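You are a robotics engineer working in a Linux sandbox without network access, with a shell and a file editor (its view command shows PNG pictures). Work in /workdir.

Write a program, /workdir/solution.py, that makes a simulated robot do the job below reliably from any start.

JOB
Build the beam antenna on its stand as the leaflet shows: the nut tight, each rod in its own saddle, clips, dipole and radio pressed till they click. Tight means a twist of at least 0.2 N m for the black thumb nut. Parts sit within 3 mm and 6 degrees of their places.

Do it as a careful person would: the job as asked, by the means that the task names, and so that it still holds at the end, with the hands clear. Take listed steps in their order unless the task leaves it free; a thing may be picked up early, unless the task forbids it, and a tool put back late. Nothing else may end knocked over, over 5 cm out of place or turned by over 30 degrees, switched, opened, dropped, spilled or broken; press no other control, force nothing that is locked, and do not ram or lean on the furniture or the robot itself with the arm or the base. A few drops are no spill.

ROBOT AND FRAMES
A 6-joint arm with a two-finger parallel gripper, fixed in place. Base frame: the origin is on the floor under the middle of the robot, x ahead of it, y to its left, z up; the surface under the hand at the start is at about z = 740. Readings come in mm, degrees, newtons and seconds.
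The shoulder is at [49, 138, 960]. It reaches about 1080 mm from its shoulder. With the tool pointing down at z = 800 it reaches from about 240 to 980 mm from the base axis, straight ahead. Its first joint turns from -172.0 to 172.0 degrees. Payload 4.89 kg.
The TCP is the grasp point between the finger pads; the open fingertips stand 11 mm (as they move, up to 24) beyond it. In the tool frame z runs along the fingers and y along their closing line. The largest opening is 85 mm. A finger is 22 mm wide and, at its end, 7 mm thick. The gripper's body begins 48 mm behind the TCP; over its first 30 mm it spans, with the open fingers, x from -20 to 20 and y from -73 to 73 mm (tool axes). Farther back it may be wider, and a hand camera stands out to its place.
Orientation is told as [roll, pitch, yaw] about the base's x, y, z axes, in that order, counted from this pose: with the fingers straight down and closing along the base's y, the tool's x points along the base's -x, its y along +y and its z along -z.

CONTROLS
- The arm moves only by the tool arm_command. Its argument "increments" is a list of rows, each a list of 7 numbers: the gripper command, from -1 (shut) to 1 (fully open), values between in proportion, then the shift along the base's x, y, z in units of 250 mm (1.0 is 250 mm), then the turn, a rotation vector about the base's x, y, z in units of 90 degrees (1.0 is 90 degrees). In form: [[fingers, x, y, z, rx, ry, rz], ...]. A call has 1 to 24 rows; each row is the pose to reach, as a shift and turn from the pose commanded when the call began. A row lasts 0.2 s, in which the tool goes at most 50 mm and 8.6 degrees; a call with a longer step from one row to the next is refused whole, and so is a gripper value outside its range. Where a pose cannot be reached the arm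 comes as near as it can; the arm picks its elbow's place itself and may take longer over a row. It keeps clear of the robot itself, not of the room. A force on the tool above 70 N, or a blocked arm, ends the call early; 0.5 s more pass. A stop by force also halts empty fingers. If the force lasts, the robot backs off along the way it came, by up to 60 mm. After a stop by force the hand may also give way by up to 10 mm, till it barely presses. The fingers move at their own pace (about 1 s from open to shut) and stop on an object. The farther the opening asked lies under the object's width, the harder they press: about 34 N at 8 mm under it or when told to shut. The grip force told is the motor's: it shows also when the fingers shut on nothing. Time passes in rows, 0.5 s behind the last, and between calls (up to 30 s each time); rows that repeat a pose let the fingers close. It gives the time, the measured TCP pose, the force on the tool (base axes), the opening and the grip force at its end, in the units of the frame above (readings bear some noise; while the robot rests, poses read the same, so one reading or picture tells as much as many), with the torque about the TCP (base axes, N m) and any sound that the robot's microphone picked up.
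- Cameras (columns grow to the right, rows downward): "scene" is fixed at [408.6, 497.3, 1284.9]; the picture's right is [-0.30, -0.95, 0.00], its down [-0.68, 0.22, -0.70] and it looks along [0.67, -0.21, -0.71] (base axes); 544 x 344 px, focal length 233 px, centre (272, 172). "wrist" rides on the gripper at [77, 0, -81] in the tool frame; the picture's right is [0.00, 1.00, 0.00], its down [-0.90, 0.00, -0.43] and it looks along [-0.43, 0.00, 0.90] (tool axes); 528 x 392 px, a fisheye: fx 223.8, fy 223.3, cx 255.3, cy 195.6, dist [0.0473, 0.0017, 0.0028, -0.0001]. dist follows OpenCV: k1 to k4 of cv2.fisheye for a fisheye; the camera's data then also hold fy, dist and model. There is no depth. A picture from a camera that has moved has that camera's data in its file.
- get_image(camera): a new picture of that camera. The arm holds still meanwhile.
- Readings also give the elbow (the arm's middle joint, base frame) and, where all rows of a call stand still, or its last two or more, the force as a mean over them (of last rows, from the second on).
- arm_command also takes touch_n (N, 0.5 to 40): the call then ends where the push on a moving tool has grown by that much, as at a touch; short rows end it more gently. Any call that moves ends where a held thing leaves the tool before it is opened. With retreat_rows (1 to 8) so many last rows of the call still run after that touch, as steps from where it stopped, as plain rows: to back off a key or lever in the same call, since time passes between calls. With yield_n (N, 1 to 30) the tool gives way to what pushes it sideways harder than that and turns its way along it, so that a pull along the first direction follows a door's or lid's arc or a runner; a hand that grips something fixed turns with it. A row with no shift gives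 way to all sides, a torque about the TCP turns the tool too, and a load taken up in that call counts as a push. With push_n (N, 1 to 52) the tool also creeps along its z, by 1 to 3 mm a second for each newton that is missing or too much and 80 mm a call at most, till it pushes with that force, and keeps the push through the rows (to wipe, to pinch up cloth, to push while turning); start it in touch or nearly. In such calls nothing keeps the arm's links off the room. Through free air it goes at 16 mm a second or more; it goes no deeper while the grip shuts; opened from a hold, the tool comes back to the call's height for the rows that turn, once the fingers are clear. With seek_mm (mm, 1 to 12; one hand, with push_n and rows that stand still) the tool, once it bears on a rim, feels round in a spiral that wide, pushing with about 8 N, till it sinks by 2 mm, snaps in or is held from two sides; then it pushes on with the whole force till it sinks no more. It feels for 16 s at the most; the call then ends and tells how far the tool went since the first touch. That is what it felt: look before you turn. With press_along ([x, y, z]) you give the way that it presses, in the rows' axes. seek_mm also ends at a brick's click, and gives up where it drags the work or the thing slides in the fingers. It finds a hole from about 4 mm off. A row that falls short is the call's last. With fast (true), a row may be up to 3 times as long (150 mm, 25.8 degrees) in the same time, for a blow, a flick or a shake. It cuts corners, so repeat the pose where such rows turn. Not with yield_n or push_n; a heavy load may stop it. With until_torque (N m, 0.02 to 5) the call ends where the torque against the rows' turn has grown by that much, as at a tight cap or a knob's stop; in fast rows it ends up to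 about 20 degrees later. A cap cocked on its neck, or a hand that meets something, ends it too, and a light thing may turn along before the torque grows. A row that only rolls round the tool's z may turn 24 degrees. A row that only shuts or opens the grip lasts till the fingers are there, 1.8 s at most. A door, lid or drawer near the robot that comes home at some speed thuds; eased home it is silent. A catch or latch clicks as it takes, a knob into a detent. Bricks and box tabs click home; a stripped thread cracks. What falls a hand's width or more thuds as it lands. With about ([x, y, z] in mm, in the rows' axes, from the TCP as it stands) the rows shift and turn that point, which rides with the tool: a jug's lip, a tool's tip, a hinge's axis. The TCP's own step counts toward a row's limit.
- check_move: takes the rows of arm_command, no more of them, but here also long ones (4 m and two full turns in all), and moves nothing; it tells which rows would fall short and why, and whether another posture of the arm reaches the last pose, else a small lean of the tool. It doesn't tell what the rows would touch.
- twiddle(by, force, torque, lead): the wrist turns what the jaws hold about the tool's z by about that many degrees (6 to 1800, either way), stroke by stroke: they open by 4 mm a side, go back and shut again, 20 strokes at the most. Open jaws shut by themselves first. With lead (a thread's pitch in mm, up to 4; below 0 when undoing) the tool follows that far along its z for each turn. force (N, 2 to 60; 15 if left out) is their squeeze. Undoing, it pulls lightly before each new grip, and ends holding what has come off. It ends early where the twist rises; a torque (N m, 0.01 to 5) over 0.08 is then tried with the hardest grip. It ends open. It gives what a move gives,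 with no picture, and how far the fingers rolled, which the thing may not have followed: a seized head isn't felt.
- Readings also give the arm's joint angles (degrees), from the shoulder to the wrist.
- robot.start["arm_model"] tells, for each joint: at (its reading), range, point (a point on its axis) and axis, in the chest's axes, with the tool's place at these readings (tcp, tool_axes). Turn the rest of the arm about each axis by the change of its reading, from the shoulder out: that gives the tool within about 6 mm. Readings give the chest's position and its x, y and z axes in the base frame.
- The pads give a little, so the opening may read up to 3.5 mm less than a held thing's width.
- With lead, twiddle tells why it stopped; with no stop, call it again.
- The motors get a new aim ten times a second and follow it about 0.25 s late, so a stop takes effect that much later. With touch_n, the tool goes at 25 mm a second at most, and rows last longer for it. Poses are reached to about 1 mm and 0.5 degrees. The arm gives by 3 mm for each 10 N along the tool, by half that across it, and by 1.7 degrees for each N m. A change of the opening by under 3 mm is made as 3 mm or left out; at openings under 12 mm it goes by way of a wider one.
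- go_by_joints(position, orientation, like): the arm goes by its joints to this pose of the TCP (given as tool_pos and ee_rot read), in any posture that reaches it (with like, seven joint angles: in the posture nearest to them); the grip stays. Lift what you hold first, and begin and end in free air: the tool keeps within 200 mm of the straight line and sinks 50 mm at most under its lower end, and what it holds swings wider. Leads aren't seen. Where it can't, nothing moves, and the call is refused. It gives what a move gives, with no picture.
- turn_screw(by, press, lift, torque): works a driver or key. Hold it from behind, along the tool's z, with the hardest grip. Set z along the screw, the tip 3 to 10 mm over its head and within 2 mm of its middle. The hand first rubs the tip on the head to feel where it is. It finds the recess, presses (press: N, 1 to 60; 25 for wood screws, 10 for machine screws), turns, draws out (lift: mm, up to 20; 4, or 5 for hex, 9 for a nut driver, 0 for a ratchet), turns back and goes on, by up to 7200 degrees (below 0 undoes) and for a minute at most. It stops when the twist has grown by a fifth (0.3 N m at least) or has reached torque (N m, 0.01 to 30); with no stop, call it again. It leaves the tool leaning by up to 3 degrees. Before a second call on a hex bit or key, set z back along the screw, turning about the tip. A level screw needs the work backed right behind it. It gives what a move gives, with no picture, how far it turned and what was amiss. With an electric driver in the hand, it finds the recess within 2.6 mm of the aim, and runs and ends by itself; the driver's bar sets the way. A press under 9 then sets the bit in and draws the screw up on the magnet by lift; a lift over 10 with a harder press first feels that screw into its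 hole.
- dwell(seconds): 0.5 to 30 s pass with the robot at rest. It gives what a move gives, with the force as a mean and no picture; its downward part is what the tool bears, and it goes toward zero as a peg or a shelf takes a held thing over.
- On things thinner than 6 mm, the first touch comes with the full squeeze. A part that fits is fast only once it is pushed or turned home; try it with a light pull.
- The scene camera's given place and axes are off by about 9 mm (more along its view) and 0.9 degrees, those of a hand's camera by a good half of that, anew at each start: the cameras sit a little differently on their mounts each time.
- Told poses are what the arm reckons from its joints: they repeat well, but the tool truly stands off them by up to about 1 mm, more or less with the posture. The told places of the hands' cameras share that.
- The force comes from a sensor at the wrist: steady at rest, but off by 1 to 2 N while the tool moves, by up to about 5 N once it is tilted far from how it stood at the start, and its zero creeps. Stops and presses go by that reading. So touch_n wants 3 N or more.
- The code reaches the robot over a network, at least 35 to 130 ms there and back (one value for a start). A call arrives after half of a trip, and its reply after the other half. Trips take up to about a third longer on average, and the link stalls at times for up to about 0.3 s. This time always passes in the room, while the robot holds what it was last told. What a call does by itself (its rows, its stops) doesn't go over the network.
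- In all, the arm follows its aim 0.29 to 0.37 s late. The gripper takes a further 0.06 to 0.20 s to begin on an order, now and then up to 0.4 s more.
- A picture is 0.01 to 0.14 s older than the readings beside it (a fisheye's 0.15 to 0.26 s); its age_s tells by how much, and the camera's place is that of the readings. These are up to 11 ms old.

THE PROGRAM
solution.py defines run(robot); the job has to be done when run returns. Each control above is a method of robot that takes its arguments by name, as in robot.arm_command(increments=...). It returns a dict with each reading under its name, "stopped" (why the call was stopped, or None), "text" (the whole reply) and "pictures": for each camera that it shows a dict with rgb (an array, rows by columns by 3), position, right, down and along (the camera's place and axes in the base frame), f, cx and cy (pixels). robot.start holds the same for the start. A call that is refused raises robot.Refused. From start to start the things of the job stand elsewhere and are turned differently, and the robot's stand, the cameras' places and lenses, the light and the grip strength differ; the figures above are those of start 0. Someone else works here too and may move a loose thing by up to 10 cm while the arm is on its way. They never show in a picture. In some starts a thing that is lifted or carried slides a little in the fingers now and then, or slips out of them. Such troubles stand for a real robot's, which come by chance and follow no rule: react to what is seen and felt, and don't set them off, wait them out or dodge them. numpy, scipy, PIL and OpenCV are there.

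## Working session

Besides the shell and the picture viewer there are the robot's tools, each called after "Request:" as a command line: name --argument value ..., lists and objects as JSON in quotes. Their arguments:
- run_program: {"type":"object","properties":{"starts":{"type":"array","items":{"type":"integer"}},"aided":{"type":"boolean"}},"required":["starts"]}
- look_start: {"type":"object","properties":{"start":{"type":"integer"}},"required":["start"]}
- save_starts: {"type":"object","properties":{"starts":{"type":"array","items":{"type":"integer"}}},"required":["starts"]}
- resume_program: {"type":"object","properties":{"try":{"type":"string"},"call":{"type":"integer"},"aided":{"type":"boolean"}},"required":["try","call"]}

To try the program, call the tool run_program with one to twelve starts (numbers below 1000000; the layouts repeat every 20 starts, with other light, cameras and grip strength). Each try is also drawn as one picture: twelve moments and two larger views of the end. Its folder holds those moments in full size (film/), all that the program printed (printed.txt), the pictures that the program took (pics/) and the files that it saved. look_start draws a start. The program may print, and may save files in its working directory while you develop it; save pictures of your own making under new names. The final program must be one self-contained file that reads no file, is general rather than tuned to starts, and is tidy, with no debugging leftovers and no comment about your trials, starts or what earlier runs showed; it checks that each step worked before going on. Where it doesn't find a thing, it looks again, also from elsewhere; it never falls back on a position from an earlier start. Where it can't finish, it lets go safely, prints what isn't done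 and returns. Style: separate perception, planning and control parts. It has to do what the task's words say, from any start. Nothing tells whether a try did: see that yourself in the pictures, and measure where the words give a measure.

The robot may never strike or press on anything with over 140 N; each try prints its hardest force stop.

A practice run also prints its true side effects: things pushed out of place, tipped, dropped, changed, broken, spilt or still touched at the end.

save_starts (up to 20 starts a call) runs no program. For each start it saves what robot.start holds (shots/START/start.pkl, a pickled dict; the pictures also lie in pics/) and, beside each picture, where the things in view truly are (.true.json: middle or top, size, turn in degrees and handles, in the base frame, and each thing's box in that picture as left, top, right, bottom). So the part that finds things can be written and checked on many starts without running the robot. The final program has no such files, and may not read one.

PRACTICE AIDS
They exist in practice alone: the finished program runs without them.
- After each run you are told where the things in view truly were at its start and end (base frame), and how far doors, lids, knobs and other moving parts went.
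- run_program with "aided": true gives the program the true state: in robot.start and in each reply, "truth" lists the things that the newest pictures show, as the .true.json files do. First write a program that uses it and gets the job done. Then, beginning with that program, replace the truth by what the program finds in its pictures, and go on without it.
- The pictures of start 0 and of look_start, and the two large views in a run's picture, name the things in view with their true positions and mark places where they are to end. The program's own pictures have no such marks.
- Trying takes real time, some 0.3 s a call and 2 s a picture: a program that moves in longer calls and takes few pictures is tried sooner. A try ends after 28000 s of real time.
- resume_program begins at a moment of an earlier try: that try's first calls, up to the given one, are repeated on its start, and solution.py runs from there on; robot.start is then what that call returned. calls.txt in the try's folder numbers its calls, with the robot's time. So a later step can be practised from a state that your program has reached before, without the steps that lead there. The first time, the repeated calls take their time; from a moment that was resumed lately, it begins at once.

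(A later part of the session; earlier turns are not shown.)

```bash
cd /workdir && cat src/00_head.py src/10_geometry.py src/20_shapes.py
```

```text
"""Builds the beam antenna on its stand, as the leaflet shows."""

import itertools
import math
from dataclasses import dataclass, replace
from functools import cached_property, lru_cache

import cv2
import numpy as np
from scipy import ndimage
from scipy.spatial import cKDTree
from scipy.spatial.transform import Rotation

# ----------------------------------------------------------------------------
# Geometry: rigid poses are 4x4 matrices; lengths in mm, angles in degrees.
# ----------------------------------------------------------------------------

UP = np.array([0.0, 0.0, 1.0])


def turn(x=0.0, y=0.0, z=0.0):
    """The pose that turns by the rotation vector (x, y, z)."""
    pose = np.eye(4)
    pose[:3, :3] = cv2.Rodrigues(np.radians([x, y, z]))[0]
    return pose


def shift(x=0.0, y=0.0, z=0.0):
    pose = np.eye(4)
    pose[:3, 3] = x, y, z
    return pose


def twist(step):
    """The pose of a 6-vector: a shift, then a rotation vector."""
    return shift(*step[:3]) @ turn(*step[3:])


def untwist(pose):
    return np.r_[pose[:3, 3], Rotation.from_matrix(pose[:3, :3]).as_rotvec(degrees=True)]


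def inverse(pose):
    result = np.eye(4)
    result[:3, :3] = pose[:3, :3].T
    result[:3, 3] = -pose[:3, :3].T @ pose[:3, 3]
    return result


def apply(pose, points):
    return np.asarray(points, float) @ pose[:3, :3].T + pose[:3, 3]


def upright(x, y, z, yaw=0.0):
    return shift(x, y, z) @ turn(z=yaw)


def raised(pose, height):
    return shift(z=height) @ pose


def yaw_of(pose):
    return math.degrees(math.atan2(pose[1, 0], pose[0, 0]))


def wrap(angle, period=360.0):
    return (angle + period / 2) % period - period / 2


def unit(vectors):
    vectors = np.asarray(vectors, float)
    return vectors / np.maximum(np.linalg.norm(vectors, axis=-1, keepdims=True), 1e-9)


def distance(a, b):
    return float(np.linalg.norm(a[:3, 3] - b[:3, 3]))


def angle_between(a, b):
    return math.degrees(math.acos(np.clip(np.dot(unit(a), unit(b)), -1.0, 1.0)))


def lean_of(pose):
    """How far a part is from standing upright."""
    return angle_between(pose[:3, 2], UP)


class Solid:
    """A prism along its own z with a rounded rectangle for its section.

    `look` names the colour by which its outline is found in pictures;
    without one it only hides things and stands in the way.
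    """

    def __init__(self, pose, half, radius=0.0, look=None):
        self.pose, self.half = pose, np.asarray(half, float)
        self.radius, self.look = radius, look

    def moved(self, pose):
        return Solid(pose @ self.pose, self.half, self.radius, self.look)

    def gap(self, points):
        """Signed distance of points from the surface."""
        local = np.abs((points - self.pose[:3, 3]) @ self.pose[:3, :3]) - self.half
        flat = local[..., :2] + self.radius
        side = (np.linalg.norm(np.maximum(flat, 0), axis=-1)
                + np.minimum(flat.max(-1), 0) - self.radius)
        cap = local[..., 2]
        return (np.hypot(np.maximum(side, 0), np.maximum(cap, 0))
                + np.minimum(np.maximum(side, cap), 0))

    def blocks(self, eye, points, grow=0.0):
        """Which of the sight lines from eye to points pass through it."""
        start = (eye - self.pose[:3, 3]) @ self.pose[:3, :3]
        way = (points - eye) @ self.pose[:3, :3]
        way = np.where(np.abs(way) < 1e-9, 1e-9, way)
        half = self.half + grow
        if half.min() <= 0:
            return np.zeros(len(points), bool)
        one, other = (-half - start) / way, (half - start) / way
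        enter = np.maximum(np.minimum(one, other).max(1), 0.0)
        leave = np.minimum(np.maximum(one, other).min(1), 1.0)
        if self.radius > 0:
            reach = np.linalg.norm(self.half[:2] - self.radius) + self.radius + grow
            a = (way[:, :2] ** 2).sum(1)
            b = way[:, :2] @ start[:2]
            root = b * b - a * (start[:2] @ start[:2] - reach ** 2)
            span = np.sqrt(np.maximum(root, 0))
            enter, leave = np.maximum(enter, (-b - span) / a), np.minimum(leave, (-b + span) / a)
        return enter < leave

    def section(self, step):
        """Points round the section, with their outward normals."""
        core = self.half[:2] - self.radius
        points, normals = [], []
        for quarter, signs in enumerate(((1, 1), (-1, 1), (-1, -1), (1, -1))):
            normal = np.array([(1, 0), (0, 1), (-1, 0), (0, -1)][quarter], float)
            along = np.array([-normal[1], normal[0]])
            length = abs(along @ core)
            for share in spaced(2 * length, step):
                points.append(normal * self.half[:2] + along * length * (2 * share - 1))
                normals.append(normal)
            for share in spaced(self.radius * math.pi / 2, step):
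                angle = (quarter + share) * math.pi / 2
                normals.append(np.array([math.cos(angle), math.sin(angle)]))
                points.append(core * signs + self.radius * normals[-1])
        return np.reshape(points, (-1, 2)), np.reshape(normals, (-1, 2))

    def skin(self, step):
        """Points spread over the surface."""
        ring = self.section(step)[0]
        corner = self.half[:2] - 0.3 * self.radius
        ring = np.vstack([ring, corner * [(1, 1), (-1, 1), (-1, -1), (1, -1)]])
        levels = np.linspace(-self.half[2], self.half[2], 2 + int(2 * self.half[2] / step))
        points = [np.c_[ring, np.full(len(ring), z)] for z in levels]
        for scale in spaced(self.half[:2].min(), step):
            points += [np.c_[ring * scale, np.full(len(ring), z)] for z in levels[[0, -1]]]
        return apply(self.pose, np.vstack(points))

    def contour(self, eye, step):
        """Its outline as seen from eye: points, tangents and outward directions."""
        eye = (eye - self.pose[:3, 3]) @ self.pose[:3, :3]
        ring, normals = self.section(step)
        facing = ((eye[:2] - ring) * normals).sum(1) > 0
        points, tangents, outs = [], [], []
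        for cap in (1, -1):
            on = facing != (cap * eye[2] > self.half[2])
            zero = np.zeros(on.sum())
            points.append(np.c_[ring[on], zero + cap * self.half[2]])
            tangents.append(np.c_[-normals[on, 1], normals[on, 0], zero])
            outs.append(np.c_[normals[on], zero + cap])
        levels = self.half[2] * (2 * spaced(2 * self.half[2], step) - 1)
        for signs in np.array(((1, 1), (-1, 1), (-1, -1), (1, -1))):
            centre = (self.half[:2] - self.radius) * signs
            sight = eye[:2] - centre
            spread = math.acos(min(self.radius / max(np.linalg.norm(sight), 1e-9), 1.0))
            for angle in math.atan2(sight[1], sight[0]) + np.array([-spread, spread]):
                normal = np.array([math.cos(angle), math.sin(angle)])
                if spread > 0 and (normal * signs > 0).all():
                    foot = np.tile(centre + self.radius * normal, (len(levels), 1))
                    points.append(np.c_[foot, levels])
                    tangents.append(np.tile(UP, (len(levels), 1)))
                    outs.append(np.tile(np.r_[normal, 0.0], (len(levels), 1)))
        axes = self.pose[:3, :3].T
        return apply(self.pose, np.vstack(points)), np.vstack(tangents) @ axes, np.vstack(outs) @ axes


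def spaced(length, step):
    """Shares of a length that stand about a step apart."""
    count = int(round(length / step))
    return (np.arange(count) + 0.5) / max(count, 1)


def block(x, y, z, radius=0.0, look=None):
    """A box from its ranges along x, y and z."""
    low, high = np.sort([x, y, z], axis=1).T
    return Solid(shift(*(low + high) / 2), (high - low) / 2, radius, look)


def post(x, y, z, radius, look=None):
    """An upright cylinder at (x, y) over the range z."""
    return block((x - radius, x + radius), (y - radius, y + radius), z, radius, look)


def bar(y, z, radius, look=None):
    """A cylinder that lies along y, over the range y, at height z."""
    return post(0, 0, y, radius, look).moved(shift(z=z) @ turn(x=-90))


def placed(solids, pose):
    return [solid.moved(pose) for solid in solids]


@lru_cache(maxsize=None)
def surface_points(solids):
    return np.vstack([np.empty((0, 3)), *(solid.skin(3.0) for solid in solids)])


def points_of(things):
    """Points all over some things, each given as (solids, pose)."""
    return np.vstack([apply(pose, surface_points(tuple(solids))) for solids, pose in things])


def lowest(solids, pose):
    return min(solid.pose[2, 3] - np.abs(solid.pose[2, :3]) @ solid.half for solid in placed(solids, pose))


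# ----------------------------------------------------------------------------
# The kit and the hand. A part's origin is the middle of its underside (a
# rod's: the middle of its axis); x runs along the boom, towards its short rods.
# ----------------------------------------------------------------------------

BENCH_Z = 740.0
HEAD_Z = 55.0                # the stand's head, which bears the boom
STUD_Z = 78.5
PIN_X = 19.0
BAR_Z = 15.0                 # heights on the boom
GROOVE_Z = 18.0
SADDLE_Z = 24.0
PAD_X, PAD_Z = -95.0, 17.0
SADDLE_X = {"red": -150.0, "yellow": -40.0, "green": 42.0, "blue": 96.0, "purple": 150.0}
ROD_LENGTH = {"red": 168.0, "yellow": 146.0, "green": 138.0, "blue": 130.0, "purple": 122.0}
ROD_REST_Z = 19.5            # a rod's axis over the bench, on the rod rest
HOLDER_Z = 17.0              # the radio's holder
DIPOLE_Z = 20.0
FULL_OPENING = 85.0


@dataclass(frozen=True, eq=False)
class Kind:
    """What a part looks like and how it may lie."""
    name: str
    solids: list
    look: str                # the colour by which it is first spotted
    period: float            # it is the same after this turn about z; 0 if it is round
    rests: tuple             # the poses in which it can lie on the bench, the most upright first
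    proof: float = 0.8       # so much of its outline must be seen to believe in it
    heights: tuple = (0.0,)  # it is first sought upright at these heights over the bench


def rest(height, x=0.0, y=0.0):
    return shift(z=height) @ turn(x, y)


def disc(x, z, radius, look):
    return post(x, 0, (z - 0.01, z + 0.01), radius, look)


def boom_solids():
    solids = [block((-168, 168), (-10, 10), (0, BAR_Z)),
              block((PAD_X - 17, PAD_X + 17), (-10, 10), (BAR_Z, PAD_Z)),
              disc(0, BAR_Z, 3.3, "dark"), disc(PIN_X, BAR_Z, 2.7, "dark")]
    for x in SADDLE_X.values():
        solids.append(block((x - 4, x + 4), (-10, 10), (BAR_Z, GROOVE_Z), look="dark"))
        for side in (1, -1):
            solids += [block((x + 3.4 * side, x + 14 * side), (-10, 10), (BAR_Z, SADDLE_Z), look="dark"),
                       post(x + 9 * side, 0, (SADDLE_Z, SADDLE_Z + 5), 2, "dark")]
    return solids + [post(PAD_X + 10 * side, 0, (PAD_Z, PAD_Z + 7), 2.5) for side in (1, -1)]


def rod_kind(colour):
    half = ROD_LENGTH[colour] / 2 - 0.5
    solids = [bar((-half, half), 0, 2.9, colour), bar((12.6, 26), 0, 5.8, colour),
              bar((-26, -12.6), 0, 5.8, colour)]
    return Kind(colour + " rod", solids, colour, 180, (rest(6),), heights=(ROD_REST_Z, 6.0))


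STAND = Kind("stand", [block((-44.7, 44.7), (-39.7, 39.7), (2.4, 5.6), 2, "dark"), post(0, 0, (5, 51), 10),
                       block((-25.8, 25.8), (-11.8, 11.8), (51, HEAD_Z + 0.3), look="dark"),
                       post(0, 0, (HEAD_Z, STUD_Z), 3)], "dark", 180, ())
BOOM = Kind("boom", boom_solids(), "dark", 360, (rest(0), rest(10, x=90), rest(10, x=-90)))
NUT = Kind("nut", [post(0, 0, (3.7, 14.2), 13.8, "dark"), post(0, 0, (0, 3.7), 9, "dark")],
           "dark", 0, (rest(0), rest(14, y=90), rest(14, y=180)), 0.85)
RODS = {colour: rod_kind(colour) for colour in SADDLE_X}
CLIP = Kind("clip", [block((-13.8, 13.8), (-7.85, 7.85), (0.5, 13), 2, "orange"),
                     disc(9, 0.5, 2, "dark"), disc(-9, 0.5, 2, "dark")],
            "orange", 180, (rest(0), rest(8, x=90), rest(14, y=90), rest(13, x=180)), 0.65)
DIPOLE = Kind("dipole", [block((-16.9, 16.9), (-13.9, 13.9), (0, DIPOLE_Z), 3, "plain"),
                         bar((14, 77.6), 11.3, 2.6, "brass"), bar((-77.6, -14), 11.3, 2.6, "brass"),
                         disc(0, DIPOLE_Z + 0.3, 5.3, "brass"), disc(10, 0, 2.8, "dark"), disc(-10, 0, 2.8, "dark")],
              "brass", 180, (rest(0), rest(17, y=90), rest(DIPOLE_Z, y=180)), 0.62)
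RADIO = Kind("radio", [post(0, 0, (6.8, 39.3), 9.7, "teal"), post(0, 0, (4.8, 6.8), 9.8, "dark"),
                       post(0, 0, (0, 4.8), 9.7, "teal"), post(0, 0, (39.3, 42), 7.5),
                       disc(0, 42.2, 4.85, "dark"), post(0, 0, (-9, 0), 2.7)],
             "teal", 0, (rest(10, y=90),), 0.72, (HOLDER_Z,))
ROD_REST = [block((-85, 85), (-50, 50), (0, 10)), block((-85, 85), (39, 47), (0, 21)),
            block((-85, 85), (-47, -39), (0, 21))]
HOLDER = [post(0, 0, (0, HOLDER_Z), 29)]

# The leaflet's order, with each part's seat on the boom.
SEATS = ([(BOOM, shift()), (NUT, shift(z=BAR_Z))]
         + [(RODS[colour], shift(x, 0, GROOVE_Z + 2.7)) for colour, x in SADDLE_X.items()]
         + [(CLIP, shift(x, 0, SADDLE_Z - 1)) for x in SADDLE_X.values()]
         + [(DIPOLE, shift(PAD_X, 0, PAD_Z)), (RADIO, shift(PAD_X, 0, PAD_Z + DIPOLE_Z))])


def finger_length(opening):
    """How far the fingertips stand beyond the TCP; they swing back as they open."""
    return float(np.interp(opening, (0, 17, 30, 50, 70, 85), (24.6, 24.1, 23.3, 20.6, 15.9, 11.0)))


def hand_solids(opening, with_camera=True):
    """The hand in the tool frame."""
    tip, inner = finger_length(opening), opening / 2
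    solids = [block((-20, 20), (-73, 73), (-78, -48)), post(0, 0, (-260, -72), 41)]
    for side in (1, -1):
        solids += [block((-11, 11), (side * inner, side * (inner + 7)), (tip - 38, tip)),
                   block((-8, 8), (side * (inner + 7), side * (inner + 15)), (tip - 38, tip - 4)),
                   block((-19, 19), (side * (inner + 3), side * (inner + 20)), (-48, tip - 36)),
                   block((-15, 15), (side * (inner + 15), side * min(inner + 42, 73)), (-48, tip - 41))]
    if with_camera:
        solids += [block((40, 100), (-25, 25), (-125, -68)), block((-64, -35), (-25, 25), (-140, -78))]
    return solids
```

```bash
cd /workdir && cat src/44_scene.py
```

```text
# ----------------------------------------------------------------------------
# Perception: what is known about the bench.
# ----------------------------------------------------------------------------

@dataclass(eq=False)
class Part:
    kind: Kind
    seat: np.ndarray         # its place on the boom
    pose: np.ndarray = None  # None while its place isn't known
    mounted: bool = False    # it sits on its seat,
    fast: bool = False       # and is pressed or screwed home
    tumbled: bool = False    # it may have come to lie in any way


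def lookalikes(kind, pose):
    """The poses in which a part looks just the same."""
    period = kind.period or 30
    return [pose @ turn(z=yaw) for yaw in np.arange(0, 360, period)]


class Bench:
    """A map of where the bench has been seen bare."""

    CELL = 4.0
    RADIUS = 700.0

    def __init__(self, middle):
        self.corner = middle - self.RADIUS
        self.bare = self._room = self._open = False

    def add(self, overviews):
        votes = np.array([Plan(view, self.corner + self.RADIUS, self.RADIUS, self.CELL).bare() for view in overviews])
        self.bare |= np.nansum(votes, axis=0) > 0.6 * np.maximum(np.isfinite(votes).sum(0), 1)
        patches = ndimage.label(ndimage.binary_opening(self.bare, iterations=3))[0]
        bench = patches == np.argmax(np.bincount(patches.ravel())[1:]) + 1
        self._room = ndimage.distance_transform_edt(bench) * self.CELL
        spread = ndimage.distance_transform_edt(~bench) * self.CELL < 80
        self._open = ndimage.distance_transform_edt(spread) * self.CELL >= 80

    def _at(self, chart, points):
        cells = np.clip(np.rint((points[..., :2] - self.corner) / self.CELL).astype(int), 0, len(chart) - 1)
        return chart[cells[..., 1], cells[..., 0]]

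    def room(self, points):
        """How far points are from anything but bare bench."""
        return self._at(self._room, points)

    def spots(self):
        """Places with bare bench all round them."""
        return self.corner + 4 * self.CELL * np.argwhere(self._room[::4, ::4] > 35)[:, ::-1]

    def area(self):
        """Places all over the bench."""
        return self.corner + self.CELL * np.argwhere(self._open)[:, ::-1]

    def under(self, points):
        """Which points have the bench under them, with no more than small things on it."""
        return self._at(self._open, points)

    def open_at(self, solids, front):
        """Whether solids keep clear of big things that stand behind x = front and lean back, like the leaflet."""
        points = np.vstack([solid.skin(40) for solid in solids])
        feet = points - np.outer(points[:, 2] - BENCH_Z, (0.36, 0, 0))
        return self.under(feet[feet[:, 0] > front]).all()


class Scene:
    """The stand, the parts and what else stands on the bench."""

    def __init__(self):
        self.stand = None
        self.parts = [Part(kind, seat) for kind, seat in SEATS]
        self.boom = self.parts[0]
        self.fixtures = {}
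        self.mirages = []        # (kind, pose) of things that were seen, but weren't there
        self.lost_at = []        # where parts were last known to be
        self.bench = None

    def goal(self, part):
        """Where a part is to end."""
        base = self.boom.pose if self.boom.mounted else self.stand @ shift(z=HEAD_Z)
        return base @ part.seat

    def things(self, without=()):
        """(solids, pose) of all that is known to stand about."""
        return ([(STAND.solids, self.stand), *self.fixtures.values()]
                + [(part.kind.solids, part.pose) for part in self.parts
                   if part.pose is not None and part not in without])

    def screens(self, without, point, radius=120.0):
        """The solids round a point that may hide a part there."""
        solids = [solid for shape, pose in self.things(without) for solid in placed(shape, pose)]
        return [solid for solid in solids if solid.gap(point) < radius]

    def missing(self):
        return [part for part in self.parts if part.pose is None]

    def _vacant(self, kind, pose):
        """Whether no known thing, and nothing mistaken before, takes up this place."""
        core = apply(pose, kind.solids[0].pose[:3, 3])
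        taken = [(STAND.solids, self.stand)] + [(p.kind.solids, p.pose) for p in self.parts if p.pose is not None]
        return (all(solid.gap(core) > 5 for shape, at in taken for solid in placed(shape, at))
                and all(other is not kind or distance(pose, at) > 10 for other, at in self.mirages))

    def mislaid(self):
        """The parts whose places aren't known, but which should stand upright."""
        return [part for part in self.missing() if not part.tumbled]

    def lose(self, part, last_pose, tumbled=True):
        self.lost_at = [last_pose[:2, 3]]
        part.pose, part.mounted, part.fast, part.tumbled = None, False, False, tumbled

    def suspects(self, stains, kind):
        """Places where a lost part's colour shows, the nearest to where it was lost first."""
        return sorted(clusters(stained(stains, self.bench.area()), 30 + 2 * size_of(kind)),
                      key=lambda point: sum(np.linalg.norm(point[:2] - spot) for spot in self.lost_at))

    def identify(self, views, part, point):
        """Whether close views show a lost part on its seat or near a point; notes how it lies."""
        screens, goal = self.screens((), point, 300), self.goal(part)
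        if np.linalg.norm(goal[:2, 3] - point[:2]) < 25 + size_of(part.kind):
            seated = raised(goal, 5.0 if part.kind is NUT else 0.0)
            fit = refine_pose(views, part.kind.solids, seated, freedom_of(part.kind, LEVEL), screens)
            if fit.good(part.kind.proof, 40) and near(fit.pose, raised(seated, 1.0), 3.5, 5.0):
                part.pose, part.mounted = seated, True
                part.fast = part is self.boom or part.kind in RODS.values()
                return True
        fit = fit_tumbled(views, part.kind, point, self.things(), screens)
        if fit.good(part.kind.proof - 0.1, 40):
            part.pose = fit.pose
        return part.pose is not None

    def search(self, views, overviews):
        """Looks in these views for the mislaid parts."""
        kinds = dict.fromkeys(part.kind for part in self.mislaid())
        for kind in sorted(kinds, key=lambda kind: kind in (NUT, DIPOLE)):
            for view in views:
                wanted = [part for part in self.mislaid() if part.kind is kind]
                for part, pose in zip(wanted, self._sightings(view, kind, overviews) if wanted else ()):
                    part.pose = pose
        self._note_fixtures()

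    def _sightings(self, view, kind, overviews):
        """Poses at which a view shows a thing of this kind, and the other overviews agree."""
        fits = []
        for fit in find(view, kind, view.tool[:2, 3], 360, count=10 if kind in (CLIP, NUT) else 3):
            if fit.good(kind.proof - 0.15) and self._vacant(kind, fit.pose):
                screens = self.screens((), fit.pose[:3, 3])
                witnesses = [other for other in overviews if other is view or (
                    unit(other.eye - fit.pose[:3, 3])[2] > 0.65 and seen_share(other, kind, fit.pose, screens) > 0.7)]
                if len(witnesses) > 1:
                    fits.append(refine_pose(witnesses, kind.solids, fit.pose, freedom_of(kind, LYING), screens))
        for fit in sorted(fits, key=lambda fit: -fit.share):
            if fit.good(kind.proof - 0.1) and self._vacant(kind, fit.pose):
                yield fit.pose

    def _note_fixtures(self):
        """The rod rest and the radio's holder are known by the parts that lie on them."""
        rods = [part.pose for part in self.parts if part.kind in RODS.values() and part.pose is not None
                and not part.mounted and part.pose[2, 3] > BENCH_Z + ROD_REST_Z - 4]
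        if len(rods) == len(RODS):
            middle = np.mean([pose[:2, 3] for pose in rods], axis=0)
            self.fixtures["rest"] = ROD_REST, upright(*middle, BENCH_Z, yaw_of(rods[0]))
        radio = self.parts[-1]
        if radio.pose is not None and not radio.mounted and radio.pose[2, 3] > BENCH_Z + HOLDER_Z - 3:
            self.fixtures["holder"] = HOLDER, upright(*radio.pose[:2, 3], BENCH_Z)

    def refit(self, views, part):
        """Makes sure that a loose part lies about where it was, unless it is hidden; notes its exact place."""
        screens = self.screens([part], part.pose[:3, 3])
        views = [view for view in views if seen_share(view, part.kind, part.pose, screens) > 0.35]
        if not views:
            return True
        fit = fit_lying(views, part.kind, part.pose, screens)
        if not fit.good(0.6) or max(colour_share(view, part.kind, fit.pose, screens) for view in views) < 0.5:
            return False
        part.pose = fit.pose
        return True

    def seated(self, views, part):
        """Whether the views show a part on its seat."""
        goal = self.goal(part)
        fit = refine_pose(views, part.kind.solids, part.pose, freedom_of(part.kind, SEATED),
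                          self.screens([part], goal[:3, 3], 250))
        return fit.good() and np.linalg.norm((fit.pose - goal)[:2, 3]) < 2.5

    def refit_boom(self, views):
        """The boom has some play on the stand: notes how it is turned."""
        screens = self.screens([self.boom], self.boom.pose[:3, 3], 250)
        fit = refine_pose(views, BOOM.solids, self.boom.pose, (0.5, 0.5, 0.1, 0, 0, 2), screens)
        if fit.good():
            self.boom.pose = fit.pose

    def sighted_goal(self, view, part, goal, held):
        """A goal as a view from right above it shows it, which takes out the arm's own errors."""
        screens = placed(part.kind.solids, view.tool @ held)
        if part is self.boom:
            solids, base = STAND.solids, self.stand
        else:
            solids, base = BOOM.solids, self.boom.pose
            screens += self.screens([part, self.boom], goal[:3, 3], 250)
        fit = refine_pose([view], solids, base, (1, 1, 0.3, 0, 0, 0.3), screens)
        return fit.pose @ inverse(base) @ goal if fit.good() else goal


SEATED = np.array([1.5, 1.5, 0.5, 0.0, 0.0, 2.0])
SNUG = np.array([1.5, 0.3, 0.5, 0.2, 0.3, 0.5])
SLID = np.array([6.0, 0.4, 4.0, 0.3, 12.0, 0.5])


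def fit_held(view, kind, held):
    """Fits a part between the fingers; held and the fit's pose are in the tool frame."""
    pads = shift(z=finger_length(view.opening) - 6)
    shape = inverse(pads) @ held
    solids, start = placed(kind.solids, shape), view.tool @ pads
    fit = refine_pose([view], solids, start, SNUG)
    if not fit.good(0.8):
        moved = search_pose([view], solids, start, (7, 0, 5, 0, 12, 0))
        slid = refine_pose([view], solids, moved, SLID, anchor=start)
        fit = slid if slid.share > fit.share + 0.1 else fit
    return Fit(inverse(view.tool) @ fit.pose @ shape, fit.share, fit.count)
```

```bash
cd /workdir && cat src/30_camera.py src/40_finder.py src/42_calibrate.py
```

```text
# ----------------------------------------------------------------------------
# Perception: the hand camera and the fitting of shapes to its pictures.
# ----------------------------------------------------------------------------

class Mount:
    """Where the hand camera sits: as the robot tells it, and the fitted correction."""

    def __init__(self):
        self.error = np.zeros(6)
        self._told = []

    def tool(self, camera, reading):
        """The tool's pose that goes with a told camera pose, free of one reading's noise."""
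        self._told.append(inverse(reading) @ camera)
        first = self._told[0]
        mean = np.mean([untwist(inverse(first) @ told) for told in self._told], axis=0)
        return camera @ inverse(first @ twist(mean))


def told_camera_pose(picture):
    pose = shift(*picture["position"])
    axes = np.array([picture["right"], picture["down"], picture["along"]], float).T
    left, _, right = np.linalg.svd(axes)
    pose[:3, :3] = left @ right
    return pose


class View:
    """One picture of the hand camera, with the hand as it stood."""

    def __init__(self, picture, mount, tool, opening):
        self.rgb = np.asarray(picture["rgb"], np.float32)
        self.mount, self.opening = mount, opening
        self.told = told_camera_pose(picture)
        self.tool = mount.tool(self.told, tool)
        self.focal = np.array([picture["f"], picture.get("fy", picture["f"])], float)
        self.centre = np.array([picture["cx"], picture["cy"]], float)
        self.lens = np.r_[1.0, picture["dist"]][::-1]
        self.covers = placed(hand_solids(opening, with_camera=False), tool)
        self.white = self._white()

    def _white(self):
        """The colour of the grey bench, scaled to a mean of one."""
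        rows, columns = self.rgb.shape[:2]
        pixels = self.rgb[rows // 6:rows // 2 + 30:3, columns // 5:-columns // 5:3].reshape(-1, 3)
        level = pixels.mean(1)
        tint = pixels / np.maximum(level, 1.0)[:, None]
        grey = (level > 45) & (level < 235) & (tint[:, 0] - tint[:, 2] < 0.22) & (np.ptp(tint, axis=1) < 0.4)
        return np.median(tint[grey], axis=0) if grey.sum() > 200 else np.ones(3, np.float32)

    def camera(self, error=None):
        return self.told @ twist(self.mount.error if error is None else error)

    @property
    def eye(self):
        return self.camera()[:3, 3]

    def project(self, points, error=None):
        camera = self.camera(error)
        local = (points - camera[:3, 3]) @ camera[:3, :3]
        off = np.maximum(np.hypot(local[..., 0], local[..., 1]), 1e-9)
        angle = np.arctan2(off, local[..., 2])
        scale = angle * np.polyval(self.lens, angle ** 2) / off
        return self.centre + self.focal * local[..., :2] * scale[..., None]

    def ray(self, pixels):
        flat = (np.asarray(pixels, float) - self.centre) / self.focal
        bent = np.maximum(np.linalg.norm(flat, axis=-1, keepdims=True), 1e-9)
        angle = bent
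        for _ in range(8):
            angle = bent / np.polyval(self.lens, angle ** 2)
        local = np.concatenate([flat * np.sin(angle) / bent, np.cos(angle)], axis=-1)
        return local @ self.camera()[:3, :3].T

    def framed(self, pixels, margin=6):
        rows, columns = self.rgb.shape[:2]
        inside = (pixels > margin).all(-1) & (pixels < np.array([columns, rows]) - margin).all(-1)
        return inside & (np.linalg.norm(pixels - self.centre, axis=-1) < 1.08 * self.focal[0])

    def shows(self, points, others=(), margin=1.5):
        """Which points lie in the picture with neither the hand nor other solids before them."""
        seen = self.framed(self.project(points))
        for solid in [*self.covers, *others]:
            seen &= ~solid.blocks(self.eye, points, margin)
        return seen

    @cached_property
    def clear(self):
        """1 at the pixels in which the hand hides nothing."""
        rows, columns = self.rgb.shape[:2]
        pixels = np.stack(np.meshgrid(np.arange(1.5, columns, 4), np.arange(1.5, rows, 4)), -1)
        clear = self.shows(self.eye + 400 * self.ray(pixels.reshape(-1, 2)))
        return cv2.resize(clear.reshape(pixels.shape[:2]).astype(np.uint8), (columns, rows),
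                          interpolation=cv2.INTER_NEAREST)

    def sample(self, pixels, smooth=cv2.INTER_CUBIC):
        """White-balanced colours at a 2-D array of pixel positions."""
        pixels = pixels.astype(np.float32)
        return cv2.remap(self.rgb, pixels[..., 0], pixels[..., 1], smooth,
                         borderMode=cv2.BORDER_REPLICATE) / self.white


# Across the outline of a thing, this mix of red, green and blue falls outwards.
EDGE_MIX = {
    "dark": (-0.3, -0.5, -0.2),
    "orange": (1.0, -0.5, -0.5),
    "red": (1.0, -0.8, -0.2),
    "yellow": (0.4, 0.6, -1.0),
    "green": (-0.8, 1.0, -0.2),
    "blue": (-0.7, -0.3, 1.0),
    "purple": (0.3, -1.0, 0.7),
    "teal": (-1.0, 0.5, 0.5),
    "brass": (0.6, 0.4, -1.0),
    "plain": (0.3, 0.5, 0.2),
}
EDGE_STEP = 0.5


class Outline:
    """A shape's visible outline in one view, and the edges found across it."""

    def __init__(self, view, solids, pose, reach, others=()):
        self.view = view
        self.points, tangents, outs, self.looks = self._visible(solids, pose, others)
        self.count = len(self.points)
        if not self.count:
            return
        world = apply(pose, self.points)
        self.pixels = view.project(world)
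        along = unit(view.project(world + 0.2 * tangents @ pose[:3, :3].T) - self.pixels)
        normals = np.c_[-along[:, 1], along[:, 0]]
        outward = view.project(world + 0.2 * outs @ pose[:3, :3].T) - self.pixels
        self.normals = normals * np.where((normals * outward).sum(1) < 0, -1, 1)[:, None]
        self._scan(along, reach)

    def _visible(self, solids, pose, others):
        eye = apply(inverse(pose), self.view.eye)
        step = max(1.2, np.linalg.norm(eye) / 110)
        pieces = [(solid.look, *solid.contour(eye, step)) for solid in solids if solid.look]
        looks = np.concatenate([[piece[0]] * len(piece[1]) for piece in pieces])
        points, tangents, outs = (np.vstack([piece[k] for piece in pieces]) for k in (1, 2, 3))
        sight = unit(points - eye)
        aside = unit(np.cross(sight, tangents))
        aside *= np.sign((aside * outs).sum(1))[:, None]
        beside = points + 0.6 * step * aside
        seen = self.view.shows(apply(pose, points), others)
        seen &= np.linalg.norm(np.cross(sight, tangents), axis=1) > 0.3
        for solid in solids:
            seen &= ~solid.blocks(eye, points - 0.8 * sight, -0.2)
            alike = looks == solid.look
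            seen[alike] &= ~solid.blocks(eye, (beside + 150 * sight)[alike])
        return points[seen], tangents[seen], outs[seen], looks[seen]

    def _scan(self, along, reach):
        """Measures how steeply each point's colour falls along its normal."""
        self.offsets = np.arange(-reach - 3, reach + 3 + EDGE_STEP / 2, EDGE_STEP)
        line = self.pixels[:, None] + self.offsets[None, :, None] * self.normals[:, None]
        colours = sum(self.view.sample(line + side * along[:, None]) for side in (-0.8, 0, 0.8)) / 3
        signal = np.einsum("nkc,nc->nk", colours, np.array([EDGE_MIX[look] for look in self.looks]))
        fall = -ndimage.gaussian_filter1d(signal, 0.7 / EDGE_STEP, axis=1, order=1, mode="nearest")
        plain = self.looks == "plain"
        fall[plain] = np.abs(fall[plain])
        level = ndimage.uniform_filter1d(colours.mean(2), 7, axis=1, mode="nearest")
        self.fall = fall / EDGE_STEP
        self.strength = np.clip(self.fall / (0.09 * level + 3.0), 0, None)

    def support(self, moves):
        """How well edges bear out the outline when its points move so far along their normals."""
        index = np.rint((moves - self.offsets[0]) / EDGE_STEP).astype(int)
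        found = np.tanh(self.strength)[np.arange(self.count), np.clip(index, 0, len(self.offsets) - 1)]
        return (found * (index >= 0) * (index < len(self.offsets))).sum(-1)

    def edges(self, reach):
        """For each point, the offset of the best edge within reach and how sure it is."""
        left, middle, right = self.fall[:, :-2], self.fall[:, 1:-1], self.fall[:, 2:]
        offsets, strength = self.offsets[1:-1], self.strength[:, 1:-1]
        peak = (middle >= left) & (middle > right) & (np.abs(offsets) <= reach)
        best = np.argmax(peak * strength * np.exp(-(offsets / reach) ** 2), axis=1)
        pick = np.arange(self.count), best
        bend = np.minimum(left[pick] - 2 * middle[pick] + right[pick], -1e-6)
        found = offsets[best] + EDGE_STEP * np.clip(0.5 * (left[pick] - right[pick]) / bend, -1, 1)
        return found, peak[pick] * np.clip((strength[pick] - 0.3) / 0.7, 0, 1)

    def across(self, pose, error=None):
        """How far another pose or mount error moves the points along their normals."""
        return ((self.view.project(apply(pose, self.points), error) - self.pixels) * self.normals).sum(1)

    def slopes(self, pose):
        moves = [self.across(pose @ twist(0.05 * axis)) for axis in np.eye(6)]
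        return (moves - self.across(pose)).T / 0.05

    def mount_slopes(self, pose):
        moves = [self.across(pose, self.view.mount.error + 0.05 * axis) for axis in np.eye(6)]
        return (moves - self.across(pose)).T / 0.05


@dataclass
class Fit:
    pose: np.ndarray
    share: float
    count: int

    def good(self, share=0.5, count=15):
        return self.share >= share and self.count >= count


def edge_weights(found, sure, tolerance):
    return sure / (1 + (found / tolerance) ** 2) ** 2


def search_pose(views, solids, pose, spans, others=()):
    """Tries a grid of poses; spans gives the half range of each of the six freedoms."""
    outlines = [o for o in (Outline(view, solids, pose, 14, others) for view in views) if o.count]
    if not outlines:
        return pose
    slopes = [outline.slopes(pose) for outline in outlines]
    pixels_per_unit = np.maximum(np.percentile(np.abs(np.vstack(slopes)), 90, axis=0), 1e-3)
    axes = [np.linspace(-span, span, 1 + 2 * min(math.ceil(span * rate), 8))
            for span, rate in zip(spans, pixels_per_unit)]
    steps = np.stack(np.meshgrid(*axes, indexing="ij"), -1).reshape(-1, 6)
    scores = sum(outline.support(steps @ slope.T) for outline, slope in zip(outlines, slopes))
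    return pose @ twist(steps[np.argmax(scores)])


def refine_pose(views, solids, pose, freedom, others=(), anchor=None):
    """Fits a shape to the edges; freedom is the spread allowed about the anchor's six axes."""
    anchor = pose if anchor is None else anchor
    stiffness = 1 / np.maximum(freedom, 1e-3) ** 2
    share, count = 0.0, 0
    for reach in (3.0, 2.5, 2.0, 1.5, 1.5):
        outlines = [o for o in (Outline(view, solids, pose, reach, others) for view in views) if o.count]
        if not outlines:
            return Fit(pose, 0.0, 0)
        found, sure = np.hstack([outline.edges(reach) for outline in outlines])
        slopes = np.vstack([outline.slopes(pose) for outline in outlines])
        slopes = np.c_[slopes, np.ones(len(slopes))]
        prior, off = np.r_[stiffness, 1 / 0.3 ** 2], np.r_[untwist(inverse(anchor) @ pose), 0.0]
        step = np.zeros(7)
        for _ in range(4):
            weights = edge_weights(found - slopes @ step, sure, reach / 2) / 0.7 ** 2
            step = np.linalg.solve((slopes.T * weights) @ slopes + np.diag(prior),
                                   (slopes.T * weights) @ found - prior * off)
        pose = pose @ twist(step[:6])
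        share, count = float(np.mean(sure * (np.abs(found - slopes @ step) < 0.9))), len(found)
    return Fit(pose, share, count)


# ----------------------------------------------------------------------------
# Perception: finding parts on the bench and in the hand.
# ----------------------------------------------------------------------------

# Hue (degrees), its tolerance, and the least saturation.
COLOURS = {
    "red": (0, 11, 0.35),
    "orange": (20, 9, 0.52),
    "yellow": (44, 8, 0.45),
    "brass": (44, 10, 0.22),
    "green": (130, 24, 0.16),
    "teal": (176, 16, 0.30),
    "blue": (223, 18, 0.28),
    "purple": (277, 24, 0.20),
}
LYING = np.array([20.0, 20.0, 0.3, 0.0, 0.0, 20.0])


def colour_score(colours, look):
    """From 0 to 1: how well white-balanced colours (rows, columns, 3) match a look."""
    hue, saturation, value = cv2.split(cv2.cvtColor(np.clip(colours, 0, None).astype(np.float32),
                                                    cv2.COLOR_RGB2HSV))
    middle, tolerance, low = COLOURS[look]
    return (np.clip(2.0 - 1.5 * np.abs(wrap(hue - middle)) / tolerance, 0, 1)
            * np.clip((saturation - low) / 0.12 + 0.5, 0, 1) * (value > 22))


class Plan:
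    """A view laid flat on level planes round a point; columns run along x, rows along y."""

    def __init__(self, view, middle, radius, cell):
        self.view, self.cell = view, cell
        steps = np.arange(-radius, radius + cell / 2, cell)
        self.xy = np.stack(np.meshgrid(middle[0] + steps, middle[1] + steps), -1)

    def layer(self, z):
        """The colours on the plane at height z, and where they are to be trusted."""
        points = np.dstack([self.xy, np.full(self.xy.shape[:2], z)])
        pixels = self.view.project(points).astype(np.float32)
        seen = cv2.remap(self.view.clear, pixels[..., 0], pixels[..., 1], cv2.INTER_NEAREST) > 0
        seen &= unit(self.view.eye - points)[..., 2] > 0.5
        return self.view.sample(pixels, cv2.INTER_LINEAR), seen

    def score(self, z, look):
        """From 0 to 1 where the plane at height z shows a look; NaN where it isn't seen."""
        colours, seen = self.layer(z)
        if look != "dark":
            return np.where(seen, colour_score(colours, look), np.nan)
        level = colours.max(2)
        coarse = cv2.resize(level, None, fx=self.cell / 8, fy=self.cell / 8, interpolation=cv2.INTER_AREA)
        ground = ndimage.gaussian_filter(ndimage.percentile_filter(coarse, 65, size=17), 2)
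        ground = cv2.resize(ground, level.shape[::-1], interpolation=cv2.INTER_LINEAR)
        grey = np.ptp(colours, axis=2) < 0.3 * level + 6
        return np.where(seen, np.clip((0.85 - level / (ground + 1)) / 0.3, 0, 1) * grey, np.nan)

    def bare(self):
        """1 where the bench shows plain and grey, 0 where it doesn't; NaN where it isn't seen."""
        colours, seen = self.layer(BENCH_Z)
        level = colours.mean(2) + 10
        smooth = ndimage.gaussian_gradient_magnitude(np.log(level), 1.0) < 0.035
        grey = ndimage.uniform_filter(np.ptp(colours, axis=2) / level, 3) < 0.2
        return np.where(seen, smooth & grey, np.nan)


def footprint(solids, look, cell):
    """Points inside the coloured parts of a shape seen from above, and in a band round them."""
    points = np.vstack([solid.skin(cell) for solid in solids if solid.look == look])
    points = points[points[:, 2] < points[:, 2].min() + 45]
    size = int(np.linalg.norm(points[:, :2], axis=1).max() / cell + 12 / cell)
    mask = np.zeros((2 * size + 1, 2 * size + 1), bool)
    index = np.rint(points[:, :2] / cell).astype(int) + size
    mask[index[:, 1], index[:, 0]] = True
    mask = ndimage.binary_closing(mask)
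    away = ndimage.distance_transform_edt(~mask) * cell
    band = (away > 2.5) & (away < 8)
    return mask.astype(np.float32), band.astype(np.float32), np.percentile(points[:, 2], (15, 85))


def spot(plan, kind, height, count):
    """Rough poses where a kind's footprint best matches its colour, the best first."""
    inside, band, levels = footprint(kind.solids, kind.look, plan.cell)
    score = np.mean([plan.score(BENCH_Z + height + z, kind.look) for z in levels], axis=0)
    score = np.nan_to_num(score - 0.4).astype(np.float32)
    template = inside / inside.sum() - band / band.sum()
    size = len(template) // 2
    turns = math.ceil(math.radians(kind.period) * size / 2.5)
    best, best_yaw = np.full(score.shape, -1.0, np.float32), np.zeros(score.shape)
    for yaw in np.linspace(0, kind.period, max(turns, 1), endpoint=False):
        turned = cv2.warpAffine(template, cv2.getRotationMatrix2D((size, size), -yaw, 1), template.shape)
        match = cv2.filter2D(score, -1, turned, borderType=cv2.BORDER_CONSTANT)
        best_yaw[match > best] = yaw
        best = np.maximum(best, match)
    peaks = np.argwhere((best == ndimage.maximum_filter(best, int(18 / plan.cell))) & (best > 0.22))
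    peaks = sorted(map(tuple, peaks), key=lambda peak: -best[peak])[:count]
    return [upright(*plan.xy[peak], BENCH_Z + height, best_yaw[peak]) for peak in peaks]


def freedom_of(kind, freedom):
    """Takes the meaningless turn away from a round part's freedoms."""
    return np.asarray(freedom, float) * [1, 1, 1, 1, 1, kind.period > 0]


def colour_share(view, kind, pose, others=()):
    """How much of what the view shows of a shape has its colour."""
    if kind.look not in COLOURS:
        return 1.0
    outline = Outline(view, kind.solids, pose, 1, others)
    if not outline.count or not (outline.looks == kind.look).any():
        return 0.0
    inner = (outline.pixels - 1.5 * outline.normals)[outline.looks == kind.look]
    return float(np.mean(colour_score(view.sample(inner[None]), kind.look) > 0.3))


def seen_share(view, kind, pose, others=()):
    points = np.vstack([solid.skin(6) for solid in kind.solids if solid.look])
    return float(np.mean(view.shows(apply(pose, points), others, 0.0)))


def fit_level(views, solids, pose, spans, freedom, others, pivot):
    """Searches and refines a pose with its spans and freedom told along the base's axes, about a pivot."""
    level = shift(*pivot)
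    tumble = inverse(level) @ pose
    solids = placed(solids, tumble)
    start = search_pose(views, solids, level, spans, others) if np.any(spans) else level
    fit = refine_pose(views, solids, start, freedom, others)
    return replace(fit, pose=fit.pose @ tumble)


def fit_lying(views, kind, pose, others=(), freedom=LYING):
    """Fits a part that lies within a few millimetres of a pose."""
    size = np.linalg.norm(surface_points(tuple(kind.solids)), axis=1).max()
    mask = freedom_of(kind, np.ones(6)) if lean_of(pose) < 10 else 1.0
    spans = np.array([5, 5, 0, 0, 0, math.degrees(3.5 / size)])
    return fit_level(views, kind.solids, pose, mask * spans, mask * freedom, others, pose[:3, 3])


def find(view, kind, middle, radius, others=(), count=4, freedom=LYING):
    """All things of a kind that the view shows round a point, the surest first."""
    cell = max(1.0, (view.eye[2] - BENCH_Z) / 200) * (2 if kind in (BOOM, STAND) else 1)
    plan = Plan(view, middle, radius, cell)
    fits = []
    for height in kind.heights:
        for rough in spot(plan, kind, height, count):
            fit = fit_lying([view], kind, rough, others, freedom)
            if (fit.good(0.55) and seen_share(view, kind, fit.pose, others) > 0.45
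                    and colour_share(view, kind, fit.pose, others) > 0.5):
                fits.append(fit)
    return sorted(fits, key=lambda fit: -fit.share)


# ----------------------------------------------------------------------------
# Perception: the stand, which also serves to find how the camera is mounted.
# ----------------------------------------------------------------------------

ANY_HEIGHT = np.array([20.0, 20.0, 10.0, 0.0, 0.0, 20.0])


def find_stand(view, middle, radius):
    """The stand's pose as one view shows it, whatever the mount's error; else None."""
    fits = [fit for fit in find(view, STAND, middle, radius, count=3, freedom=ANY_HEIGHT) if fit.good(0.75)]
    return fits[0].pose if fits else None


def fit_mount(views, poses):
    """Fits the mount's error and the stand together; poses are the stand's as each view shows it."""
    mount = views[0].mount
    stand = upright(*np.mean([pose[:2, 3] for pose in poses], axis=0), BENCH_Z, yaw_of(poses[0]))
    poses = [pose @ turn(z=180 * round((yaw_of(stand) - yaw_of(pose)) / 180)) for pose in poses]
    prior = 1 / np.array([50, 50, 1e-3, 1e-3, 1e-3, 50, 10, 10, 15, 1.5, 1.5, 1.5, 0.3]) ** 2
    for reach in (2.0, 2.5, 1.5, 1.5):
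        outlines = [Outline(view, STAND.solids, pose, reach) for view, pose in zip(views, poses)]
        found, sure = np.hstack([outline.edges(reach) for outline in outlines])
        weights, bias = edge_weights(found, sure, reach / 2), 0.0
        for _ in range(4):
            misses = found - bias - np.hstack([outline.across(stand) for outline in outlines])
            slopes = np.vstack([np.c_[o.slopes(stand), o.mount_slopes(stand), np.ones(o.count)]
                                for o in outlines])
            step = np.linalg.solve((slopes.T * weights) @ slopes + np.diag(prior),
                                   (slopes.T * weights) @ misses - prior * np.r_[np.zeros(6), mount.error, bias])
            stand, mount.error, bias = stand @ twist(step[:6]), mount.error + step[6:12], bias + step[12]
        poses = [stand] * len(views)
    return Fit(stand, float(np.mean(sure * (np.abs(misses) < 0.9))), len(found))


def pin_glint(views, stand):
    """How much the place of the locating pin stands out from the stand's dark head."""
    points = apply(stand, post(PIN_X, 0, (HEAD_Z + 2, HEAD_Z + 7), 2).skin(1))
    glint = 0.0
    for view in views:
        if view.shows(points, placed(STAND.solids[-1:], stand)).all():
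            levels = view.sample(view.project(points)[None])[0].mean(1)
            glint += levels.std() / (levels.mean() + 10)
    return glint


def toward_pin(views, stand):
    """The stand's pose with its x towards the locating pin."""
    return max(stand, stand @ turn(z=180), key=lambda pose: pin_glint(views, pose))
```

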